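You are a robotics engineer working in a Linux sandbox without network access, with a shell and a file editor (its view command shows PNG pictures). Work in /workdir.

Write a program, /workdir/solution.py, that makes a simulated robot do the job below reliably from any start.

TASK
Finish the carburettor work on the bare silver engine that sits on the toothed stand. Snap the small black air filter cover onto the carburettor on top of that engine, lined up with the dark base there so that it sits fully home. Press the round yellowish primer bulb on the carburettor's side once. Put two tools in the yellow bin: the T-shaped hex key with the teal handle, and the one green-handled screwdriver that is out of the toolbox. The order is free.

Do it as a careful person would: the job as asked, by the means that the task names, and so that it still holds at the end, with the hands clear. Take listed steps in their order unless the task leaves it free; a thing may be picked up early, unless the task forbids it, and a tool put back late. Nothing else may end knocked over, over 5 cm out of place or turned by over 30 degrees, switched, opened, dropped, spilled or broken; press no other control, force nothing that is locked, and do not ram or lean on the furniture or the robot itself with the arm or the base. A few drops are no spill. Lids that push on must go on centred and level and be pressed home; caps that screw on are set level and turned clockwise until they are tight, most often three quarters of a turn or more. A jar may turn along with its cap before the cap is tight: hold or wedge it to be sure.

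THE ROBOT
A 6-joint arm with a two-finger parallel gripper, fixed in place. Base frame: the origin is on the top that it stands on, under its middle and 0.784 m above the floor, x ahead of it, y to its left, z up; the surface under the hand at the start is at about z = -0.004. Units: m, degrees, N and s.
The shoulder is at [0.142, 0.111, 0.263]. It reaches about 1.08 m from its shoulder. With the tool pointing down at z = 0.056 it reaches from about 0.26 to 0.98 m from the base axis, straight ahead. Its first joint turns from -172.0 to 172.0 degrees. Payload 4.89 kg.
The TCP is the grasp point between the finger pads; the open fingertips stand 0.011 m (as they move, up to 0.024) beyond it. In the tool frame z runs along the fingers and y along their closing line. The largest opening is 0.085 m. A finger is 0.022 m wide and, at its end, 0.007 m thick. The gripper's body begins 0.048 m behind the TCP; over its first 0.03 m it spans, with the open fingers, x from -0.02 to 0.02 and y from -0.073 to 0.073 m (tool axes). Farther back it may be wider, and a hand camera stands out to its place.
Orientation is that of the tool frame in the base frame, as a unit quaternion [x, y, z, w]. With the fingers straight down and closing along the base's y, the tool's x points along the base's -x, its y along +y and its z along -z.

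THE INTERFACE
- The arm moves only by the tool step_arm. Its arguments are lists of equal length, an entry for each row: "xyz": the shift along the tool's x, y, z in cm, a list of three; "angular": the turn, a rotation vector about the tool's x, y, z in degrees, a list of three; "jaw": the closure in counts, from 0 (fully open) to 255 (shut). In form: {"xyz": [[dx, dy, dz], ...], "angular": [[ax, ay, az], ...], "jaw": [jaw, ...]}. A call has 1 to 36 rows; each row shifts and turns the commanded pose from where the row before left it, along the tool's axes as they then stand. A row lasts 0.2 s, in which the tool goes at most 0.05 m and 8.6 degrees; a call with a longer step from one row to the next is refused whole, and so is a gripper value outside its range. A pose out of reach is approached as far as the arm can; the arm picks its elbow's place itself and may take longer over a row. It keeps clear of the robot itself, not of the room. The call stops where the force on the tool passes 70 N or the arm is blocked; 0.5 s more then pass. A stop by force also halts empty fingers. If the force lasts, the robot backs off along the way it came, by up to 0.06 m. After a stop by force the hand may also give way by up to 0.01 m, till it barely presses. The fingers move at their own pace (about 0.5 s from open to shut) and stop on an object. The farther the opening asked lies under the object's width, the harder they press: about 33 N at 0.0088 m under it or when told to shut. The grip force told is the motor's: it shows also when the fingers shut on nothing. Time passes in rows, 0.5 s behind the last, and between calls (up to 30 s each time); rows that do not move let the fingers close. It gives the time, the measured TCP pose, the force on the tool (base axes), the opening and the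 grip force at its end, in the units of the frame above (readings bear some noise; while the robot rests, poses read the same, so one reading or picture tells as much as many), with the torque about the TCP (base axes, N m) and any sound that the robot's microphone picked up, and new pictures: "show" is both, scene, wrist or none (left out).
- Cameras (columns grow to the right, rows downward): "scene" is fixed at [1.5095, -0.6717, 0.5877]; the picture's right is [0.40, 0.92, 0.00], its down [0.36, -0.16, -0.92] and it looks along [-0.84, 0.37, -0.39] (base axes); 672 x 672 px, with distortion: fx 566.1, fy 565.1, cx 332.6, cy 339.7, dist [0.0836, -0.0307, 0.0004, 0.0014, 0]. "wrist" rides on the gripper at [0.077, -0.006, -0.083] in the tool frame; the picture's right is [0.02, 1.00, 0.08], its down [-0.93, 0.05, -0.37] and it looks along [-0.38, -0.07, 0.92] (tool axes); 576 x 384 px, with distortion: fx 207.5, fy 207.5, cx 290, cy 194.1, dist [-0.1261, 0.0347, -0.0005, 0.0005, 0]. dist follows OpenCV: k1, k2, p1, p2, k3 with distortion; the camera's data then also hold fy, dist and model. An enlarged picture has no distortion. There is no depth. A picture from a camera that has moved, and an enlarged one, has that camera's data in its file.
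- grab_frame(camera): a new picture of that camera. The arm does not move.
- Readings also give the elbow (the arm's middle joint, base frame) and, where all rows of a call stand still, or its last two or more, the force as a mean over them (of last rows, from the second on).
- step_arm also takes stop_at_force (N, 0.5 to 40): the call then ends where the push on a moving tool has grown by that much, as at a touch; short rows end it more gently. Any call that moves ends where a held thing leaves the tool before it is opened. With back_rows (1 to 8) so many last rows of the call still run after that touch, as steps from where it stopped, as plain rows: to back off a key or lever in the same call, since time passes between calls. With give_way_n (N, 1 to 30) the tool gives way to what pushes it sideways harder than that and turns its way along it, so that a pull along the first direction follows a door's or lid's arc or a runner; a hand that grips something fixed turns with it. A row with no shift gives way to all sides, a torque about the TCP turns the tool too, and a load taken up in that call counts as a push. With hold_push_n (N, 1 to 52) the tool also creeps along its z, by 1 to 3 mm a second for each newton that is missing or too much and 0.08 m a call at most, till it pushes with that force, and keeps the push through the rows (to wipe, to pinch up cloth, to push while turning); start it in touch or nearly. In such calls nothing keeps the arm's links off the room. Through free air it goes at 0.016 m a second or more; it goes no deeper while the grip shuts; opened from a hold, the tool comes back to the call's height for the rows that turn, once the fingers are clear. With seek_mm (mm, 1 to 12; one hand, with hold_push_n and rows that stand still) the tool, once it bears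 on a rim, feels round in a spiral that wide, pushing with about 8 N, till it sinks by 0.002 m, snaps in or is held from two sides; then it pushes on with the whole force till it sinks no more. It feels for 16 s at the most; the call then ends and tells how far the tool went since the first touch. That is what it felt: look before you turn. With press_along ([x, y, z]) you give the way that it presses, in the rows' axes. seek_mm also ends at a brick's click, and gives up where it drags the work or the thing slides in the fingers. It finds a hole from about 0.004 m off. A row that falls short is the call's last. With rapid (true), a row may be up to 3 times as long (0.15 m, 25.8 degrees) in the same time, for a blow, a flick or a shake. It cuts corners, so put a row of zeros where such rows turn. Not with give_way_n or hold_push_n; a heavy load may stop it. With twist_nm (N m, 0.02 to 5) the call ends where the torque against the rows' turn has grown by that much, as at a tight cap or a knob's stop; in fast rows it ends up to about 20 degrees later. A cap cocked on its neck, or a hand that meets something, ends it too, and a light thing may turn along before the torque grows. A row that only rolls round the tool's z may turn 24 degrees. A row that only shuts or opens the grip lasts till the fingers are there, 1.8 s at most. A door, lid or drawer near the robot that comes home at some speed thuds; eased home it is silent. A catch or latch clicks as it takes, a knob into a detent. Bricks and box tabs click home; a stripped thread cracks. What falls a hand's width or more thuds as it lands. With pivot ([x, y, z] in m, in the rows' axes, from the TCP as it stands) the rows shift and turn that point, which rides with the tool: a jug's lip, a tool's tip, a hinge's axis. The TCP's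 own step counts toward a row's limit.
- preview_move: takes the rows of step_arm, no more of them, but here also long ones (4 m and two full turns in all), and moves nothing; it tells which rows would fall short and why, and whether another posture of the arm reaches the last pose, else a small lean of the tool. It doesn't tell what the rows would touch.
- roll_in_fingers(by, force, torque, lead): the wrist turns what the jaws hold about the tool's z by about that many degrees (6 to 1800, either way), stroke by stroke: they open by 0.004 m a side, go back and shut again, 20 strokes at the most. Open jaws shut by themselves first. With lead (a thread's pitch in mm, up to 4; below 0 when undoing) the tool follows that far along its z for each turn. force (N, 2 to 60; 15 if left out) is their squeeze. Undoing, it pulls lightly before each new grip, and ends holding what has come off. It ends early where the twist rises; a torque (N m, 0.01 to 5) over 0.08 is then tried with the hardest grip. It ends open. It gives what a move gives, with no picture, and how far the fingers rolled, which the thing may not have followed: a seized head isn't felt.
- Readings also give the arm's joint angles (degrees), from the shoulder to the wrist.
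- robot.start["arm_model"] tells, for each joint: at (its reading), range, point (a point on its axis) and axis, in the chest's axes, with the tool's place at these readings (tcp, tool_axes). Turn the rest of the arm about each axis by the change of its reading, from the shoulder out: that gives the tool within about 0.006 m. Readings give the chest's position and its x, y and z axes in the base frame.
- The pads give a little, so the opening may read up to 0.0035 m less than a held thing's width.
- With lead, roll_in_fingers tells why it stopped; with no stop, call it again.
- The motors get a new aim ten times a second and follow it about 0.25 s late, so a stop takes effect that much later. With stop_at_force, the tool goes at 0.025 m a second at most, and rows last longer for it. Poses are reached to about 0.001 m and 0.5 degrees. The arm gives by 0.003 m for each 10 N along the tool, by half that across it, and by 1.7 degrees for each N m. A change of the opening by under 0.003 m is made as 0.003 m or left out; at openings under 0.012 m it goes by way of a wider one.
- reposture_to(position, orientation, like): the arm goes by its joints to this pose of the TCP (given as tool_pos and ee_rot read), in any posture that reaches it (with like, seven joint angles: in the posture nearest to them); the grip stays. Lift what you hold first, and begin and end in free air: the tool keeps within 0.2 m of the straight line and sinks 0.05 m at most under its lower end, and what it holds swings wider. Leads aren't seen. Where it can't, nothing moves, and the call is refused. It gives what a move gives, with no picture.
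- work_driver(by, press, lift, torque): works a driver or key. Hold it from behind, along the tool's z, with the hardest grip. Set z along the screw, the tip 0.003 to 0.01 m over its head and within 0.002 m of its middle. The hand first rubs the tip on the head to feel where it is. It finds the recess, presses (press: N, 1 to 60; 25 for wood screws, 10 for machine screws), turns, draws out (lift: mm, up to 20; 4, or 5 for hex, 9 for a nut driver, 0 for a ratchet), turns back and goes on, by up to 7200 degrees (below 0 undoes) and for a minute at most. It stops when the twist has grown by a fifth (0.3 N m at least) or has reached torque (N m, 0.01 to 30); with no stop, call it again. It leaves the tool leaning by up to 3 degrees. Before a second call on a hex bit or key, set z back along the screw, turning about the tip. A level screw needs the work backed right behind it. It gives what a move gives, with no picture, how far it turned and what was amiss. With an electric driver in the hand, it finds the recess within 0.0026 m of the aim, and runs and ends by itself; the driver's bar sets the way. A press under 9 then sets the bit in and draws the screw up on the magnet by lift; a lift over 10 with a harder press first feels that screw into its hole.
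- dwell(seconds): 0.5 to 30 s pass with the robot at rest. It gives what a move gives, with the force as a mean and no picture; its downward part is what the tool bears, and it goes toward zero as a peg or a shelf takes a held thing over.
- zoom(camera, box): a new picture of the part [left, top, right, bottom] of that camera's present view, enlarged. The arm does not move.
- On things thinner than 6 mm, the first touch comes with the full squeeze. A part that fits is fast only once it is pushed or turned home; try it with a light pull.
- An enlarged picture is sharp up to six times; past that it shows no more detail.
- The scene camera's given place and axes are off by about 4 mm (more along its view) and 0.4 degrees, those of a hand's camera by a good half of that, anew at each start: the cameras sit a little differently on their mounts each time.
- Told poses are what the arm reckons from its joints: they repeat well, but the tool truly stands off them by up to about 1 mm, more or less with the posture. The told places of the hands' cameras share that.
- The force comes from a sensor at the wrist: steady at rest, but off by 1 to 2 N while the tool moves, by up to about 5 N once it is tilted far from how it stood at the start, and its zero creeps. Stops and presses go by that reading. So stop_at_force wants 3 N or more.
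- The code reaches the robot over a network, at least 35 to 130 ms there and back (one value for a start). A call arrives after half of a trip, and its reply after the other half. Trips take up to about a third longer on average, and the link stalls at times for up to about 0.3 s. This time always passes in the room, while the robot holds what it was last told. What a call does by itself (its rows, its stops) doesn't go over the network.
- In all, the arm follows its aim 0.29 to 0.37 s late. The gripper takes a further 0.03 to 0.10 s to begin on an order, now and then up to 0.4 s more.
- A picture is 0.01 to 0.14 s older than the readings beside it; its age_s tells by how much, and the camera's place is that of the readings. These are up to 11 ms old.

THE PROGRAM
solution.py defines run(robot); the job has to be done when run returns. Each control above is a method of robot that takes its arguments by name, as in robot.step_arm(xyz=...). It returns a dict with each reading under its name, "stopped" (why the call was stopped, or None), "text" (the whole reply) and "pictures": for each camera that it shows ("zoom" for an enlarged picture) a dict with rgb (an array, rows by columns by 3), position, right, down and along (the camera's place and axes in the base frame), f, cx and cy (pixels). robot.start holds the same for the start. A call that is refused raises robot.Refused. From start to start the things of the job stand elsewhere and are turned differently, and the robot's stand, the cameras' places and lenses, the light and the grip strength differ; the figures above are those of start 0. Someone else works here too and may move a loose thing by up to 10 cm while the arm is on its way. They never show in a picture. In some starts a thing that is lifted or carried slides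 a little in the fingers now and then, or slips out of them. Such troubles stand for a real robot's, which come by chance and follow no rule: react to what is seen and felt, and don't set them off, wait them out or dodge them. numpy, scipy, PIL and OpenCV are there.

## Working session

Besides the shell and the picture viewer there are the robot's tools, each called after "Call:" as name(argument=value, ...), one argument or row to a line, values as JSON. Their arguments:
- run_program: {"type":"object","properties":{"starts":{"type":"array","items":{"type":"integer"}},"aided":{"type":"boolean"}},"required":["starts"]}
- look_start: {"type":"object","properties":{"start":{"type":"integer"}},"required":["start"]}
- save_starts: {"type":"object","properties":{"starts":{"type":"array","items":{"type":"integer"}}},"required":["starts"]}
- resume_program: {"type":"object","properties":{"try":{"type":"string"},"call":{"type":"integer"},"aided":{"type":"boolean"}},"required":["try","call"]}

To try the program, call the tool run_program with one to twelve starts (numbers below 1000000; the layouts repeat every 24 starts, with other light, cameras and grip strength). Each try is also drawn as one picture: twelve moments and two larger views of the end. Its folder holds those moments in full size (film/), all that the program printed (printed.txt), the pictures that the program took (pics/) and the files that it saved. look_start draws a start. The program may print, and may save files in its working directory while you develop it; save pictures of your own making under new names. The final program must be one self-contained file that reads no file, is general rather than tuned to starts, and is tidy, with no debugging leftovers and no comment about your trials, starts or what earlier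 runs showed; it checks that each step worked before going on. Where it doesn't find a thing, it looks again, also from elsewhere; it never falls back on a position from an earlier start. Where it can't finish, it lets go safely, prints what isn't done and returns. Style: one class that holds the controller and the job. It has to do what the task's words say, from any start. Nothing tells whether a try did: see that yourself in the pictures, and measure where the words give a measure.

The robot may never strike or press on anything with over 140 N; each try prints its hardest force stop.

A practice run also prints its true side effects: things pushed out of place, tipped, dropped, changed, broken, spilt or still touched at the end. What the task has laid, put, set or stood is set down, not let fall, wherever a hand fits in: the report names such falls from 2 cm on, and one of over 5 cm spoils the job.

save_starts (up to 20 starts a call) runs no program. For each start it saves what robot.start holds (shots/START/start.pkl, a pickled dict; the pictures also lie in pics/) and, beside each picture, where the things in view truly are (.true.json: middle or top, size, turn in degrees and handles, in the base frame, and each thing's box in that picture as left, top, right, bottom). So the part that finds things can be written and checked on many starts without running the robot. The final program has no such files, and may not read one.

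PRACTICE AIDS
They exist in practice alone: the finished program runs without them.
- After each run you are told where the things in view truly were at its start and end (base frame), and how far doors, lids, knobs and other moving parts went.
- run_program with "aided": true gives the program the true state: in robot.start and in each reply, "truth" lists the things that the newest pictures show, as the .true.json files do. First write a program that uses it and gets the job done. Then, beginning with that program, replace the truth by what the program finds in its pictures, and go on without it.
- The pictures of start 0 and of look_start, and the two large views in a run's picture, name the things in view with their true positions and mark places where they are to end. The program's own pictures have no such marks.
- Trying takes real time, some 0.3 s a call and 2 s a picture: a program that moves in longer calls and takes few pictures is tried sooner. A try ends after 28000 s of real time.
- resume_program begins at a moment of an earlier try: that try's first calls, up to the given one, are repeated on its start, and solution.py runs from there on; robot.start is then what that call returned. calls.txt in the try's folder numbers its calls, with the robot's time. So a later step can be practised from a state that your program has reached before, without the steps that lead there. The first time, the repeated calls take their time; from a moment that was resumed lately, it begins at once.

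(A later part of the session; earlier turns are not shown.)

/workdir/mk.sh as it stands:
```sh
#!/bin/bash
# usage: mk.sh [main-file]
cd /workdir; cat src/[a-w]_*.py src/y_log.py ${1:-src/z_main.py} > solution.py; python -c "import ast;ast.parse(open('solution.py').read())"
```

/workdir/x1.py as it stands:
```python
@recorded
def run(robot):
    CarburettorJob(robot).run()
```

```bash
cd /workdir && ./mk.sh x1.py && cat st.py trk.py lay.py && python lay.py
```

```text
from dev import *
import sys
s=int(sys.argv[1]); R=Replay(s); a,b=(int(x) for x in sys.argv[2:4]); full=len(sys.argv)>4
for i,(n,k,r) in enumerate(R.calls):
    if a<=i+1<=b and (full or r.get('stopped') or r.get('heard') or 'reach' in r['text']):
        if n!='step_arm': print(i+1,n); continue
        ex=[l for l in r['text'].split('\n') if not l.startswith(('clock','tool_pos','ee_rot','contact_f','wrist_t','width','gripper_f','joint','elbow','chest','truth','mean'))]
        print(i+1,len(k['xyz']),r['tool_pos'],r['contact_force'],r['width'],r['joint angles'][3],' '.join(ex)[:150])
from dev import *
import sys
s=int(sys.argv[1]); R=Replay(s); a,b=(int(x) for x in sys.argv[2:4]); j=CarburettorJob(R)
N=dict(carb='carburettor',key='four millimetre tee hex key',drv='short green screwdriver',bin='parts bin',cov='air filter cover',eng='bare engine')
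last={}
for i,(n,k,r) in enumerate(R.calls):
    if 'tool_pos' in r: j.read(r)
    if a<=i+1<=b and n!='step_arm':
        for q in sys.argv[4:]:
            t=tr(r,N.get(q,q))
            if t and last.get(q)!=(t['centre'],t.get('yaw')):
                last[q]=(t['centre'],t.get('yaw')); d=(np.array(t['centre'])-j.true_pos)@j.true_rot
                print(i+1,q,t['centre'],t.get('yaw'),t.get('tilt'),t.get('foot_top_z'),*(('in hand',(d*1000).round(1),j.width) if np.linalg.norm(d)<0.08 else ()))
from dev import *
import json
def truth(s):
    T={}
    for f in glob.glob(f'shots/{s}/pics/*.true.json'):
        d=json.load(open(f)); d=d if isinstance(d,list) else d.get('things',d)
        for t in d: T[t['name']]=t
    return T
N=dict(carb='carburettor',key='four millimetre tee hex key',drv='short green screwdriver',bin='parts bin')
if __name__=='__main__':
  for s in range(24):
    T=truth(s); st=pickle.load(open(f'shots/{s}/start.pkl','rb'))
    o=''
    for k,n in N.items():
        if n in T:
            c=np.array(T[n]['centre'])-[0.06,0,0]; o+=f" {k} az{np.degrees(heading(c)):5.0f} r{np.hypot(*c[:2]):.2f} y{(T[n]['yaw']-np.degrees(heading(c))+180)%360-180:5.0f} |"
        else: o+=f' {k} none                 |'
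    p=np.array(st['tool_pos'])-[0.06,0,0]
    print(f'{s:2d}',o,f"start az{np.degrees(heading(p)):4.0f} r{np.hypot(*p[:2]):.2f} z{p[2]:.2f}")
 0  carb az  -34 r0.47 y   82 | key az    2 r0.81 y -134 | drv az  -48 r0.63 y -124 | bin az  -39 r0.96 y  -29 | start az -16 r0.39 z0.48
 1  carb az  -24 r0.44 y   85 | key az   10 r0.74 y  -85 | drv az  -15 r0.82 y   12 | bin az  -31 r0.84 y -102 | start az -69 r0.42 z0.44
 2  carb az  -16 r0.47 y   78 | key az    8 r0.71 y  -94 | drv az  -14 r0.94 y  -91 | bin az  -33 r0.98 y   64 | start az -28 r0.41 z0.49
 3  carb az  -22 r0.79 y  -62 | key az  -46 r1.00 y  -26 | drv az  -48 r0.66 y -155 | bin az  -50 r0.36 y  113 | start az -18 r0.45 z0.42
 4  carb az  -23 r0.43 y   83 | key az   15 r0.75 y   77 | drv az  -25 r0.82 y  -89 | bin az  -38 r0.92 y   32 | start az -14 r0.50 z0.46
 5  carb az  -19 r0.67 y  -66 | key az  -54 r0.91 y  -49 | drv az  -34 r0.57 y  -74 | bin az  -58 r0.44 y -112 | start az -71 r0.54 z0.45
 6  carb az  -36 r0.46 y   86 | key az    7 r0.76 y -127 | drv az  -48 r0.64 y  137 | bin az  -37 r0.97 y -105 | start az -66 r0.46 z0.42
 7  carb az  -27 r0.46 y   83 | key az    7 r0.61 y -143 | drv az  -13 r0.83 y   34 | bin az  -45 r0.95 y -114 | start az -62 r0.44 z0.50
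 8  carb az  -11 r0.60 y  -72 | key az  -47 r0.92 y -170 | drv az  -47 r0.61 y   35 | bin az  -48 r0.33 y   42 | start az -16 r0.48 z0.50
 9  carb az  -22 r0.50 y   79 | key az   21 r0.78 y  156 | drv az   -4 r0.82 y  -64 | bin az  -30 r0.88 y -171 | start az  -2 r0.50 z0.50
10  carb az  -60 r0.71 y  -62 | key az  -84 r1.07 y   29 | drv az  -76 r0.50 y  -23 | bin az  -89 r0.50 y   82 | start az -95 r0.48 z0.52
11  carb az  -23 r0.50 y   81 | key az   12 r0.77 y  167 | drv az  -17 r0.89 y   48 | bin az  -31 r0.97 y    8 | start az -61 r0.43 z0.47
12  carb az  -16 r0.82 y  -62 | key az  -45 r0.99 y  121 | drv az  -37 r0.80 y  169 | bin az  -49 r0.38 y  173 | start az -19 r0.45 z0.45
13  carb az   24 r0.88 y  -61 | key az   -4 r1.01 y   84 | drv az   -5 r0.68 y   42 | bin az   -6 r0.46 y  -93 | start az   6 r0.41 z0.44
14  carb az  -28 r0.49 y   86 | key az   -1 r0.61 y   55 | drv az  -12 r0.78 y   21 | bin az  -30 r0.84 y   69 | start az -17 r0.51 z0.44
15  carb az  -14 r0.85 y  -60 | key az  -41 r1.00 y  118 | drv az  -38 r0.78 y -180 | bin az  -42 r0.45 y  -86 | start az -63 r0.53 z0.44
16  carb az  -28 r0.41 y   83 | key az   18 r0.43 y   89 | drv az    0 r0.60 y  -57 | bin az  -32 r0.72 y -124 | start az  -6 r0.47 z0.43
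17  carb az  -24 r0.87 y  -58 | key az  -45 r1.02 y  -25 | drv az  -50 r0.74 y -109 | bin az  -34 r0.34 y -174 | start az -13 r0.53 z0.45
18  carb az  -70 r0.86 y  -60 | key az  -91 r1.11 y  -17 | drv az  -83 r0.74 y  -60 | bin az  -83 r0.33 y  166 | start az -83 r0.46 z0.51
19  carb az  -21 r0.84 y  -61 | key az  -46 r0.96 y  126 | drv az  -51 r0.72 y  139 | bin az  -50 r0.40 y  -41 | start az -75 r0.54 z0.48
20  carb az  -16 r0.82 y  -59 | key az  -43 r0.90 y   -1 | drv az  -25 r0.72 y  -33 | bin az  -44 r0.57 y  -24 | start az   1 r0.50 z0.49
21  carb az  -33 r0.50 y   81 | key az   -3 r0.71 y  174 | drv az  -29 r0.71 y -110 | bin az  -46 r1.00 y   -8 | start az  -9 r0.58 z0.43
22  carb az  -28 r0.48 y   82 | key az    2 r0.68 y  -12 | drv az  -15 r0.84 y   -9 | bin az  -41 r1.05 y  -16 | start az  16 r0.44 z0.44
23  carb az  -86 r0.77 y -180 | key az  -64 r0.29 y  129 | drv az  -57 r0.58 y  146 | bin az  -55 r1.02 y  144 | start az -83 r0.48 z0.52
```

Call:
run_program(
  starts=[0,2,4,6,7,8],
  aided=true,
)

```text
start 0: the program ran to its end; ended at 287 s after 153 calls; force stops 0; side effects: none; picture: runs/019_start0/film.png
truly, at the start (base frame, m): carburettor middle [0.447, -0.259, 0.265], turned 48.0 degrees; primer bulb middle [0.465, -0.22, 0.262], slid to -0.0 (shut 0.0, open 0.006); four millimetre tee hex key middle [0.871, 0.029, 0.004], turned -132.0 degrees; parts bin middle [0.805, -0.599, 0.055], turned -68.0 degrees; short green screwdriver middle [0.485, -0.471, 0.004], turned -172.0 degrees; throttle lever middle [0.432, -0.221, 0.262], turned to -0.0 degrees (shut 0.0, open 60.0); right carburettor screw middle [0.44, -0.23, 0.262], turned 48.0 degrees; left carburettor screw middle [0.447, -0.259, 0.262], turned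 48.0 degrees; choke lever middle [0.473, -0.286, 0.274], turned to 0.0 degrees (shut 0.0, open 40.0); intake block middle [0.444, -0.244, 0.237], turned 48.0 degrees; spark plug middle [0.396, -0.192, 0.185], turned 48.0 degrees; bare engine middle [0.452, -0.266, 0.201], turned 48.0 degrees; starter cup middle [0.466, -0.275, 0.197], turned to 0.0 degrees (shut 0.0, open 360.0); stop switch wire middle [0.363, -0.313, 0.207]; sprocket engine stand middle [0.453, -0.251, 0.066], turned 83.0 degrees
truly, at the end (base frame, m): carburettor middle [0.448, -0.259, 0.265], turned 49.0 degrees; primer bulb middle [0.466, -0.22, 0.262], slid to -0.0 (shut 0.0, open 0.006); four millimetre tee hex key middle [0.786, -0.632, 0.005], turned -9.0 degrees; parts bin middle [0.805, -0.599, 0.055], turned -68.0 degrees; short green screwdriver middle [0.751, -0.616, 0.011], turned -99.0 degrees; air filter cover middle [0.449, -0.265, 0.299], turned -133.0 degrees; choke lever middle [0.474, -0.286, 0.274], turned to 0.0 degrees (shut 0.0, open 40.0); throttle lever middle [0.433, -0.221, 0.262], turned to -0.0 degrees (shut 0.0, open 60.0); intake block middle [0.444, -0.244, 0.237], turned 49.0 degrees; starter cup middle [0.466, -0.275, 0.197], turned to 0.0 degrees (shut 0.0, open 360.0); bare engine middle [0.452, -0.266, 0.201], turned 48.0 degrees; stop switch wire middle [0.363, -0.313, 0.207]; spark plug middle [0.396, -0.192, 0.185], turned 48.0 degrees; sprocket engine stand middle [0.453, -0.251, 0.066], turned 83.0 degrees
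truly, parts that move: primer bulb slides from 0 (shut) to 6 (open) mm: -0 at the start, -0 to 5.2 on the way, -0 at the end; throttle lever turns from 0 (shut) to 60 (open) degrees: -0 at the start, -0 to -0 on the way, -0 at the end; choke lever turns from 0 (shut) to 40 (open) degrees: 0 at the start, 0 to 0 on the way, 0 at the end; starter cup turns from 0 (shut) to 360 (open) degrees: 0 at the start, 0 to 0 on the way, 0 at the end; teal pliers handle turns from 0 (shut) to 32 (open) degrees: -0 at the start, -0 to -0 on the way, -0 at the end; red pliers handle turns from 0 (shut) to 32 (open) degrees: 0 at the start, 0 to 0 on the way, 0 at the end

start 2: the program ran to its end; ended at 357 s after 218 calls; force stops 0; side effects: parts bin was pushed out of place; picture: runs/019_start2/film.png
truly, at the start (base frame, m): carburettor middle [0.516, -0.13, 0.269], turned 62.0 degrees; primer bulb middle [0.525, -0.089, 0.266], slid to -0.0 (shut 0.0, open 0.006); four millimetre tee hex key middle [0.759, 0.103, 0.008], turned -86.0 degrees; parts bin middle [0.879, -0.537, 0.061], turned 31.0 degrees; short green screwdriver middle [0.971, -0.234, 0.008], turned -105.0 degrees; left carburettor screw middle [0.516, -0.13, 0.266], turned 62.0 degrees; choke lever middle [0.548, -0.15, 0.278], turned to 0.0 degrees (shut 0.0, open 40.0); right carburettor screw middle [0.503, -0.104, 0.266], turned 62.0 degrees; throttle lever middle [0.493, -0.097, 0.266], turned to -0.0 degrees (shut 0.0, open 60.0); intake block middle [0.51, -0.116, 0.241], turned 62.0 degrees; stop switch wire middle [0.447, -0.203, 0.211]; bare engine middle [0.523, -0.136, 0.205], turned 62.0 degrees; starter cup middle [0.538, -0.141, 0.201], turned to 0.0 degrees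 (shut 0.0, open 360.0); spark plug middle [0.451, -0.078, 0.189], turned 62.0 degrees; sprocket engine stand middle [0.52, -0.121, 0.07], turned 97.0 degrees
truly, at the end (base frame, m): carburettor middle [0.517, -0.132, 0.269], turned 62.0 degrees; primer bulb middle [0.525, -0.09, 0.266], slid to -0.0 (shut 0.0, open 0.006); four millimetre tee hex key middle [0.731, -0.436, 0.012], turned 91.0 degrees; parts bin middle [0.724, -0.445, 0.061], turned 31.0 degrees; short green screwdriver middle [0.972, -0.235, 0.008], turned -96.0 degrees; air filter cover middle [0.519, -0.138, 0.303], turned -119.0 degrees; choke lever middle [0.548, -0.152, 0.278], turned to 0.0 degrees (shut 0.0, open 40.0); throttle lever middle [0.493, -0.098, 0.266], turned to -0.0 degrees (shut 0.0, open 60.0); intake block middle [0.51, -0.117, 0.241], turned 62.0 degrees; starter cup middle [0.538, -0.141, 0.201], turned to 0.0 degrees (shut 0.0, open 360.0); stop switch wire middle [0.447, -0.203, 0.211]; bare engine middle [0.523, -0.136, 0.205], turned 62.0 degrees; spark plug middle [0.451, -0.078, 0.189], turned 62.0 degrees; sprocket engine stand middle [0.52, -0.121, 0.07], turned 97.0 degrees
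truly, parts that move: primer bulb slides from 0 (shut) to 6 (open) mm: -0 at the start, -0 to 6 on the way, -0 at the end; choke lever turns from 0 (shut) to 40 (open) degrees: 0 at the start, 0 to 0 on the way, 0 at the end; throttle lever turns from 0 (shut) to 60 (open) degrees: -0 at the start, -0 to -0 on the way, -0 at the end; starter cup turns from 0 (shut) to 360 (open) degrees: 0 at the start, 0 to 0 on the way, 0 at the end; teal pliers handle turns from 0 (shut) to 32 (open) degrees: -0 at the start, -0 to -0 on the way, -0 at the end
Trying again: the fingers missed the screwdriver.
Trying again: the screwdriver cannot be moved from where it is.
Trying again: the screwdriver cannot be moved from where it is.
Trying again: the screwdriver cannot be moved from where it is.
Trying again: the screwdriver cannot be moved from where it is.
Trying again: the screwdriver cannot be moved from where it is.
Trying again: the yellow bin cannot be moved from where it is.
Trying again: the yellow bin cannot be moved from where it is.
Trying again: the yellow bin cannot be moved from where it is.
Trying again: the yellow bin cannot be moved from where it is.
Trying again: the yellow bin cannot be moved from where it is.
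Trying again: the yellow bin cannot be moved from where it is.
Not done: putting the screwdriver into the bin.
Not done: putting the bin back.

start 4: the program ran to its end; ended at 311 s after 167 calls; force stops 0; side effects: none; picture: runs/019_start4/film.png
truly, at the start (base frame, m): carburettor middle [0.459, -0.17, 0.261], turned 60.0 degrees; primer bulb middle [0.469, -0.129, 0.258], slid to -0.0 (shut 0.0, open 0.006); four millimetre tee hex key middle [0.788, 0.199, 0.001], turned 92.0 degrees; parts bin middle [0.79, -0.562, 0.054], turned -6.0 degrees; short green screwdriver middle [0.798, -0.351, 0.0], turned -114.0 degrees; choke lever middle [0.489, -0.191, 0.271], turned to 0.0 degrees (shut 0.0, open 40.0); left carburettor screw middle [0.459, -0.17, 0.258], turned 60.0 degrees; right carburettor screw middle [0.446, -0.143, 0.258], turned 60.0 degrees; throttle lever middle [0.436, -0.136, 0.258], turned to -0.0 degrees (shut 0.0, open 60.0); intake block middle [0.453, -0.156, 0.233], turned 60.0 degrees; starter cup middle [0.48, -0.182, 0.194], turned to 0.0 degrees (shut 0.0, open 360.0); bare engine middle [0.465, -0.176, 0.197], turned 60.0 degrees; spark plug middle [0.395, -0.115, 0.182], turned 60.0 degrees; stop switch wire middle [0.387, -0.24, 0.204]; sprocket engine stand middle [0.463, -0.161, 0.062], turned 95.0 degrees
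truly, at the end (base frame, m): carburettor middle [0.458, -0.168, 0.261], turned 59.0 degrees; primer bulb middle [0.468, -0.127, 0.258], slid to -0.0 (shut 0.0, open 0.006); parts bin middle [0.79, -0.562, 0.054], turned -6.0 degrees; air filter cover middle [0.46, -0.174, 0.296], turned -121.0 degrees; choke lever middle [0.488, -0.19, 0.271], turned to 0.0 degrees (shut 0.0, open 40.0); throttle lever middle [0.436, -0.134, 0.258], turned to -0.0 degrees (shut 0.0, open 60.0); intake block middle [0.452, -0.155, 0.233], turned 59.0 degrees; starter cup middle [0.48, -0.182, 0.194], turned to 0.0 degrees (shut 0.0, open 360.0); stop switch wire middle [0.387, -0.24, 0.204]; bare engine middle [0.465, -0.176, 0.197], turned 60.0 degrees; spark plug middle [0.395, -0.115, 0.182], turned 60.0 degrees; sprocket engine stand middle [0.463, -0.161, 0.062], turned 95.0 degrees
truly, parts that move: primer bulb slides from 0 (shut) to 6 (open) mm: -0 at the start, -0 to 5.9 on the way, -0 at the end; choke lever turns from 0 (shut) to 40 (open) degrees: 0 at the start, 0 to 0 on the way, 0 at the end; throttle lever turns from 0 (shut) to 60 (open) degrees: -0 at the start, -0 to -0 on the way, -0 at the end; starter cup turns from 0 (shut) to 360 (open) degrees: 0 at the start, 0 to 0 on the way, 0 at the end

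start 6: the program ran to its end; ended at 286 s after 146 calls; force stops 0; side effects: none; picture: runs/019_start6/film.png
truly, at the start (base frame, m): carburettor middle [0.437, -0.269, 0.26], turned 50.0 degrees; primer bulb middle [0.453, -0.229, 0.257], slid to -0.0 (shut 0.0, open 0.006); four millimetre tee hex key middle [0.814, 0.095, 0.0], turned -120.0 degrees; parts bin middle [0.835, -0.582, 0.057], turned -142.0 degrees; short green screwdriver middle [0.487, -0.48, -0.001], turned 89.0 degrees; stop switch wire middle [0.354, -0.325, 0.203]; choke lever middle [0.463, -0.295, 0.269], turned to 0.0 degrees (shut 0.0, open 40.0); intake block middle [0.433, -0.254, 0.232], turned 50.0 degrees; bare engine middle [0.442, -0.276, 0.196], turned 50.0 degrees; starter cup middle [0.456, -0.284, 0.193], turned to 0.0 degrees (shut 0.0, open 360.0); spark plug middle [0.384, -0.203, 0.181], turned 50.0 degrees; red engine cover screw middle [0.107, -0.582, 0.125], turned 27.0 degrees; engine cover middle [0.114, -0.58, 0.093], turned 27.0 degrees; spark plug boot middle [0.071, -0.614, 0.152], turned 27.0 degrees; ignition lead middle [0.034, -0.588, 0.133]; sprocket engine stand middle [0.443, -0.26, 0.061], turned 85.0 degrees
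truly, at the end (base frame, m): carburettor middle [0.437, -0.27, 0.26], turned 50.0 degrees; primer bulb middle [0.454, -0.231, 0.257], slid to -0.0 (shut 0.0, open 0.006); four millimetre tee hex key middle [0.838, -0.552, 0.001], turned -22.0 degrees; parts bin middle [0.835, -0.582, 0.057], turned -142.0 degrees; short green screwdriver middle [0.851, -0.543, 0.004], turned -61.0 degrees; air filter cover middle [0.437, -0.276, 0.294], turned -131.0 degrees; choke lever middle [0.463, -0.296, 0.269], turned to 0.0 degrees (shut 0.0, open 40.0); intake block middle [0.433, -0.254, 0.232], turned 50.0 degrees; starter cup middle [0.456, -0.284, 0.193], turned to 0.0 degrees (shut 0.0, open 360.0); bare engine middle [0.442, -0.276, 0.196], turned 50.0 degrees; stop switch wire middle [0.354, -0.325, 0.203]; spark plug middle [0.384, -0.203, 0.181], turned 50.0 degrees; sprocket engine stand middle [0.443, -0.26, 0.061], turned 85.0 degrees
truly, parts that move: primer bulb slides from 0 (shut) to 6 (open) mm: -0 at the start, -0 to 5.4 on the way, -0 at the end; choke lever turns from 0 (shut) to 40 (open) degrees: 0 at the start, 0 to 0 on the way, 0 at the end; starter cup turns from 0 (shut) to 360 (open) degrees: 0 at the start, 0 to 0 on the way, 0 at the end; throttle lever turns from 0 (shut) to 60 (open) degrees: -0 at the start, -0 to -0 on the way, -0 at the end; red pliers handle turns from 0 (shut) to 32 (open) degrees: 0 at the start, 0 to 0 on the way, 0 at the end

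start 7: the program ran to its end; ended at 302 s after 153 calls; force stops 0; side effects: none; picture: runs/019_start7/film.png
truly, at the start (base frame, m): carburettor middle [0.472, -0.214, 0.266], turned 56.0 degrees; primer bulb middle [0.484, -0.173, 0.262], slid to -0.0 (shut 0.0, open 0.006); four millimetre tee hex key middle [0.665, 0.074, 0.005], turned -136.0 degrees; parts bin middle [0.734, -0.668, 0.062], turned -159.0 degrees; short green screwdriver middle [0.867, -0.185, 0.004], turned 21.0 degrees; stop switch wire middle [0.395, -0.278, 0.208]; choke lever middle [0.501, -0.238, 0.275], turned to 0.0 degrees (shut 0.0, open 40.0); right carburettor screw middle [0.461, -0.186, 0.262], turned 56.0 degrees; throttle lever middle [0.452, -0.178, 0.262], turned to -0.0 degrees (shut 0.0, open 60.0); intake block middle [0.467, -0.199, 0.237], turned 56.0 degrees; bare engine middle [0.478, -0.22, 0.201], turned 56.0 degrees; starter cup middle [0.492, -0.228, 0.198], turned to 0.0 degrees (shut 0.0, open 360.0); red engine cover screw middle [0.174, -0.558, 0.131], turned 33.0 degrees; spark plug middle [0.412, -0.154, 0.186], turned 56.0 degrees; spark plug boot middle [0.141, -0.594, 0.157], turned 33.0 degrees; engine cover middle [0.181, -0.556, 0.099], turned 33.0 degrees
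truly, at the end (base frame, m): carburettor middle [0.472, -0.214, 0.266], turned 55.0 degrees; primer bulb middle [0.485, -0.173, 0.262], slid to -0.0 (shut 0.0, open 0.006); parts bin middle [0.734, -0.668, 0.062], turned -159.0 degrees; air filter cover middle [0.473, -0.22, 0.3], turned -125.0 degrees; choke lever middle [0.5, -0.238, 0.275], turned to 0.0 degrees (shut 0.0, open 40.0); throttle lever middle [0.452, -0.178, 0.262], turned to -0.0 degrees (shut 0.0, open 60.0); intake block middle [0.466, -0.2, 0.237], turned 55.0 degrees; starter cup middle [0.492, -0.228, 0.198], turned to 0.0 degrees (shut 0.0, open 360.0); bare engine middle [0.478, -0.22, 0.201], turned 56.0 degrees; stop switch wire middle [0.395, -0.278, 0.208]; spark plug middle [0.412, -0.155, 0.186], turned 56.0 degrees; sprocket engine stand middle [0.477, -0.205, 0.066], turned 91.0 degrees
truly, parts that move: primer bulb slides from 0 (shut) to 6 (open) mm: -0 at the start, -0 to 6 on the way, -0 at the end; choke lever turns from 0 (shut) to 40 (open) degrees: 0 at the start, 0 to 0 on the way, 0 at the end; throttle lever turns from 0 (shut) to 60 (open) degrees: -0 at the start, -0 to -0 on the way, -0 at the end; starter cup turns from 0 (shut) to 360 (open) degrees: 0 at the start, 0 to 0 on the way, 0 at the end; red pliers handle turns from 0 (shut) to 32 (open) degrees: 0 at the start, 0 to 0 on the way, 0 at the end; teal pliers handle turns from 0 (shut) to 32 (open) degrees: -0 at the start, -0 to -0 on the way, -0 at the end

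start 8: the program ran to its end; ended at 323 s after 170 calls; force stops 0; side effects: none; picture: runs/019_start8/film.png
truly, at the start (base frame, m): carburettor middle [0.647, -0.116, 0.261], turned -83.0 degrees; primer bulb middle [0.664, -0.154, 0.257], slid to -0.0 (shut 0.0, open 0.006); four millimetre tee hex key middle [0.691, -0.665, 0.0], turned 143.0 degrees; parts bin middle [0.28, -0.241, 0.059], turned -6.0 degrees; short green screwdriver middle [0.475, -0.441, 0.0], turned -12.0 degrees; choke lever middle [0.609, -0.117, 0.27], turned to 0.0 degrees (shut 0.0, open 40.0); intake block middle [0.66, -0.123, 0.232], turned -83.0 degrees; starter cup middle [0.622, -0.119, 0.193], turned to 0.0 degrees (shut 0.0, open 360.0); bare engine middle [0.638, -0.115, 0.196], turned -83.0 degrees; stop switch wire middle [0.662, -0.016, 0.203]; sprocket engine stand middle [0.649, -0.125, 0.061], turned -48.0 degrees
truly, at the end (base frame, m): carburettor middle [0.647, -0.115, 0.261], turned -85.0 degrees; primer bulb middle [0.663, -0.154, 0.257], slid to -0.0 (shut 0.0, open 0.006); four millimetre tee hex key middle [0.28, -0.243, 0.004], turned 73.0 degrees; parts bin middle [0.28, -0.241, 0.059], turned -6.0 degrees; air filter cover middle [0.642, -0.111, 0.295], turned 95.0 degrees; choke lever middle [0.61, -0.115, 0.27], turned to 0.0 degrees (shut 0.0, open 40.0); intake block middle [0.66, -0.123, 0.232], turned -83.0 degrees; starter cup middle [0.622, -0.119, 0.193], turned to -0.0 degrees (shut 0.0, open 360.0); stop switch wire middle [0.662, -0.016, 0.203]; bare engine middle [0.638, -0.115, 0.196], turned -83.0 degrees; sprocket engine stand middle [0.649, -0.125, 0.061], turned -48.0 degrees
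truly, parts that move: primer bulb slides from 0 (shut) to 6 (open) mm: -0 at the start, -0 to 5.5 on the way, -0 at the end; choke lever turns from 0 (shut) to 40 (open) degrees: 0 at the start, 0 to 0 on the way, 0 at the end; starter cup turns from 0 (shut) to 360 (open) degrees: 0 at the start, 0 to 0 on the way, -0 at the end; throttle lever turns from 0 (shut) to 60 (open) degrees: -0 at the start, -0 to -0 on the way, -0 at the end; red pliers handle turns from 0 (shut) to 32 (open) degrees: 0 at the start, 0 to 0 on the way, 0 at the end
```

```bash
cd /workdir && cat runs/019_start2/log.txt | cut -c1-220 | head -90
```

```text
[29] base [ 0.5194 -0.136   0.289   1.0839] 1.2619
[31] base [ 0.519  -0.137   0.2888  1.0833] 1.499
[33] base [ 0.5188 -0.1359  0.2888  1.0825] 1.3706
[35] base [ 0.5178 -0.1363  0.2888  1.0809] 1.4105
[35] mount [-0.5498  0.351   0.3295  4.2016 -1.5163  2.1909] res 1.0504
[45] table 0.0006 -0.0001
[50] bulb True 6.8783 0.0069 0.0
[57] bin [ 0.8806 -0.5391 -0.0001  0.5423] [0.1421 0.2205 0.1277] 0.5909
[62] hex key [ 0.7593  0.1029 -0.0001  4.7873] 1.1248 1.0
[62] plan 150 0.0 inf None
[66] bin [ 0.8815 -0.538  -0.0001  0.542 ] [0.1424 0.2211 0.1278] 0.8063
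[66] shift yellow bin [ 0.0753 -0.0682  0.1233] 0.2109 [-0. -0. -1.]
[68] check bin [-0.0011 -0.0049  0.     -0.0041] 0.889
[72] gripped yellow bin 0.0027 [-0.42 -0.27  0.94] 35.0 [-0.0009 -0.0004  0.0006]
[83] bin [ 0.727  -0.4489 -0.0001  0.5448] [0.1424 0.2198 0.127 ] 0.761
[88] hex key [ 0.7609  0.1037 -0.0001  4.7868] 1.1051 1.0
[88] plan 150 0.0 0.6651 (np.float64(0.12566370614359174), array([-0.0289,  0.    ,  0.0236]), array([-0.1045,  0.    , -0.9945]))
[90] hex key [ 0.7581  0.1036 -0.0001  4.7843] 0.9842 1.0
[94] gripped hex key 0.0043 [ 0.13 -0.03  0.22] 35.7 [ 0.0001 -0.0002  0.0018]
[95] berth [-0.0011 -0.0145  0.0295] -120.0 [ 0.0022 -0.1045 -0.9945]
[98] check bin [-0.0009  0.0014  0.     -0.0062] 0.8574
[106] put down hex key [-0.0007 -0.0006  0.0017] [-2.17  0.44  6.57]
[114] bin [ 0.7266 -0.45   -0.0001  0.547 ] [0.1424 0.2185 0.1269] 0.7767
[115] hex key [ 0.7328 -0.436   0.0045  1.5872] 1.3028 0.9615
[120] screwdriver [ 0.9719 -0.2343 -0.0001  4.4481] 1.1703 1.0
[120] plan 14 1.8946 2.7476 (np.float64(2.1553433212204904), array([-0.0432,  0.0029,  0.0342]), array([-0.1045,  0.2741, -0.956 ]))
[122] screwdriver [ 0.9715 -0.2341 -0.0001  4.4481] 1.1444 0.9643
[126] gripped screwdriver 0.0 [ 0.54 -0.15  0.18] 32.0 [-0.0008 -0.0009  0.0025]
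[127] !! Trying again: the fingers missed the screwdriver.
[134] screwdriver [ 0.973  -0.2354 -0.0001  4.6027] 1.1818 1.0
[134] plan 0 [] inf None
[134] !! Trying again: the screwdriver cannot be moved from where it is.
[140] screwdriver [ 0.9731 -0.2352 -0.0001  4.6041] 1.1769 1.0
[140] plan 0 [] inf None
[140] !! Trying again: the screwdriver cannot be moved from where it is.
[146] screwdriver [ 0.9729 -0.2354 -0.0001  4.6031] 1.1813 1.0
[146] plan 0 [] inf None
[146] !! Trying again: the screwdriver cannot be moved from where it is.
[152] screwdriver [ 0.9729 -0.2355 -0.0001  4.6033] 1.1816 1.0
[152] plan 0 [] inf None
[152] !! Trying again: the screwdriver cannot be moved from where it is.
[158] screwdriver [ 0.9731 -0.235  -0.0001  4.6035] 1.1918 1.0
[158] plan 0 [] inf None
[158] !! Trying again: the screwdriver cannot be moved from where it is.
[162] bin [ 0.7254 -0.4497 -0.0001  0.5446] [0.1416 0.2184 0.1268] 0.6397
[162] !! Trying again: the yellow bin cannot be moved from where it is.
[167] bin [ 0.7256 -0.4494 -0.0001  0.5477] [0.1411 0.2184 0.1267] 0.6755
[167] !! Trying again: the yellow bin cannot be moved from where it is.
[172] bin [ 0.7254 -0.4497 -0.0001  0.5481] [0.1411 0.2186 0.1266] 0.6877
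[172] !! Trying again: the yellow bin cannot be moved from where it is.
[177] bin [ 0.7258 -0.4494 -0.0001  0.5468] [0.1405 0.2186 0.1266] 0.7
[177] !! Trying again: the yellow bin cannot be moved from where it is.
[182] bin [ 0.7257 -0.4493 -0.0001  0.5462] [0.1403 0.2187 0.1265] 0.7083
[182] !! Trying again: the yellow bin cannot be moved from where it is.
[187] bin [ 0.7255 -0.4493 -0.0001  0.5493] [0.1404 0.2186 0.1265] 0.7018
[187] !! Trying again: the yellow bin cannot be moved from where it is.
[192] air filter cover [ 0.3853 -0.2907 -0.0001  1.753 ] 1.1384 1
[192] plan 24 0.0 0.4683 (np.float64(0.46826142320792136), array([-0.012 ,  0.    ,  0.0209]), array([-0.    , -0.309 , -0.9511]))
[195] air filter cover [ 0.3853 -0.2897 -0.0001  1.7507] 1.4233 1
[199] gripped air filter cover 0.0551 [ 0.77 -0.15 -0.13] 39.6 [ 0.     -0.0017  0.0026]
[203] base [ 0.5176 -0.1375  0.2882  1.0705] 1.3868
[205] screw [ 0.1919 -0.6488  0.    ] 1.2382
[209] push 5.6194 [ 0.51 -0.14  0.09] False
[210] push 3.5194 [0.59 0.05 0.34] False
[211] push 3.4194 [-0.16  0.34  7.34] False
[212] push 3.3194 [-0.75  0.87 12.88] False
[213] push 3.2194 [-0.07 -0.32 18.13] False
[214] push 2.2194 [-0.76  1.88 24.22] True
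[218] !! Not done: putting the screwdriver into the bin.
[218] !! Not done: putting the bin back.
```

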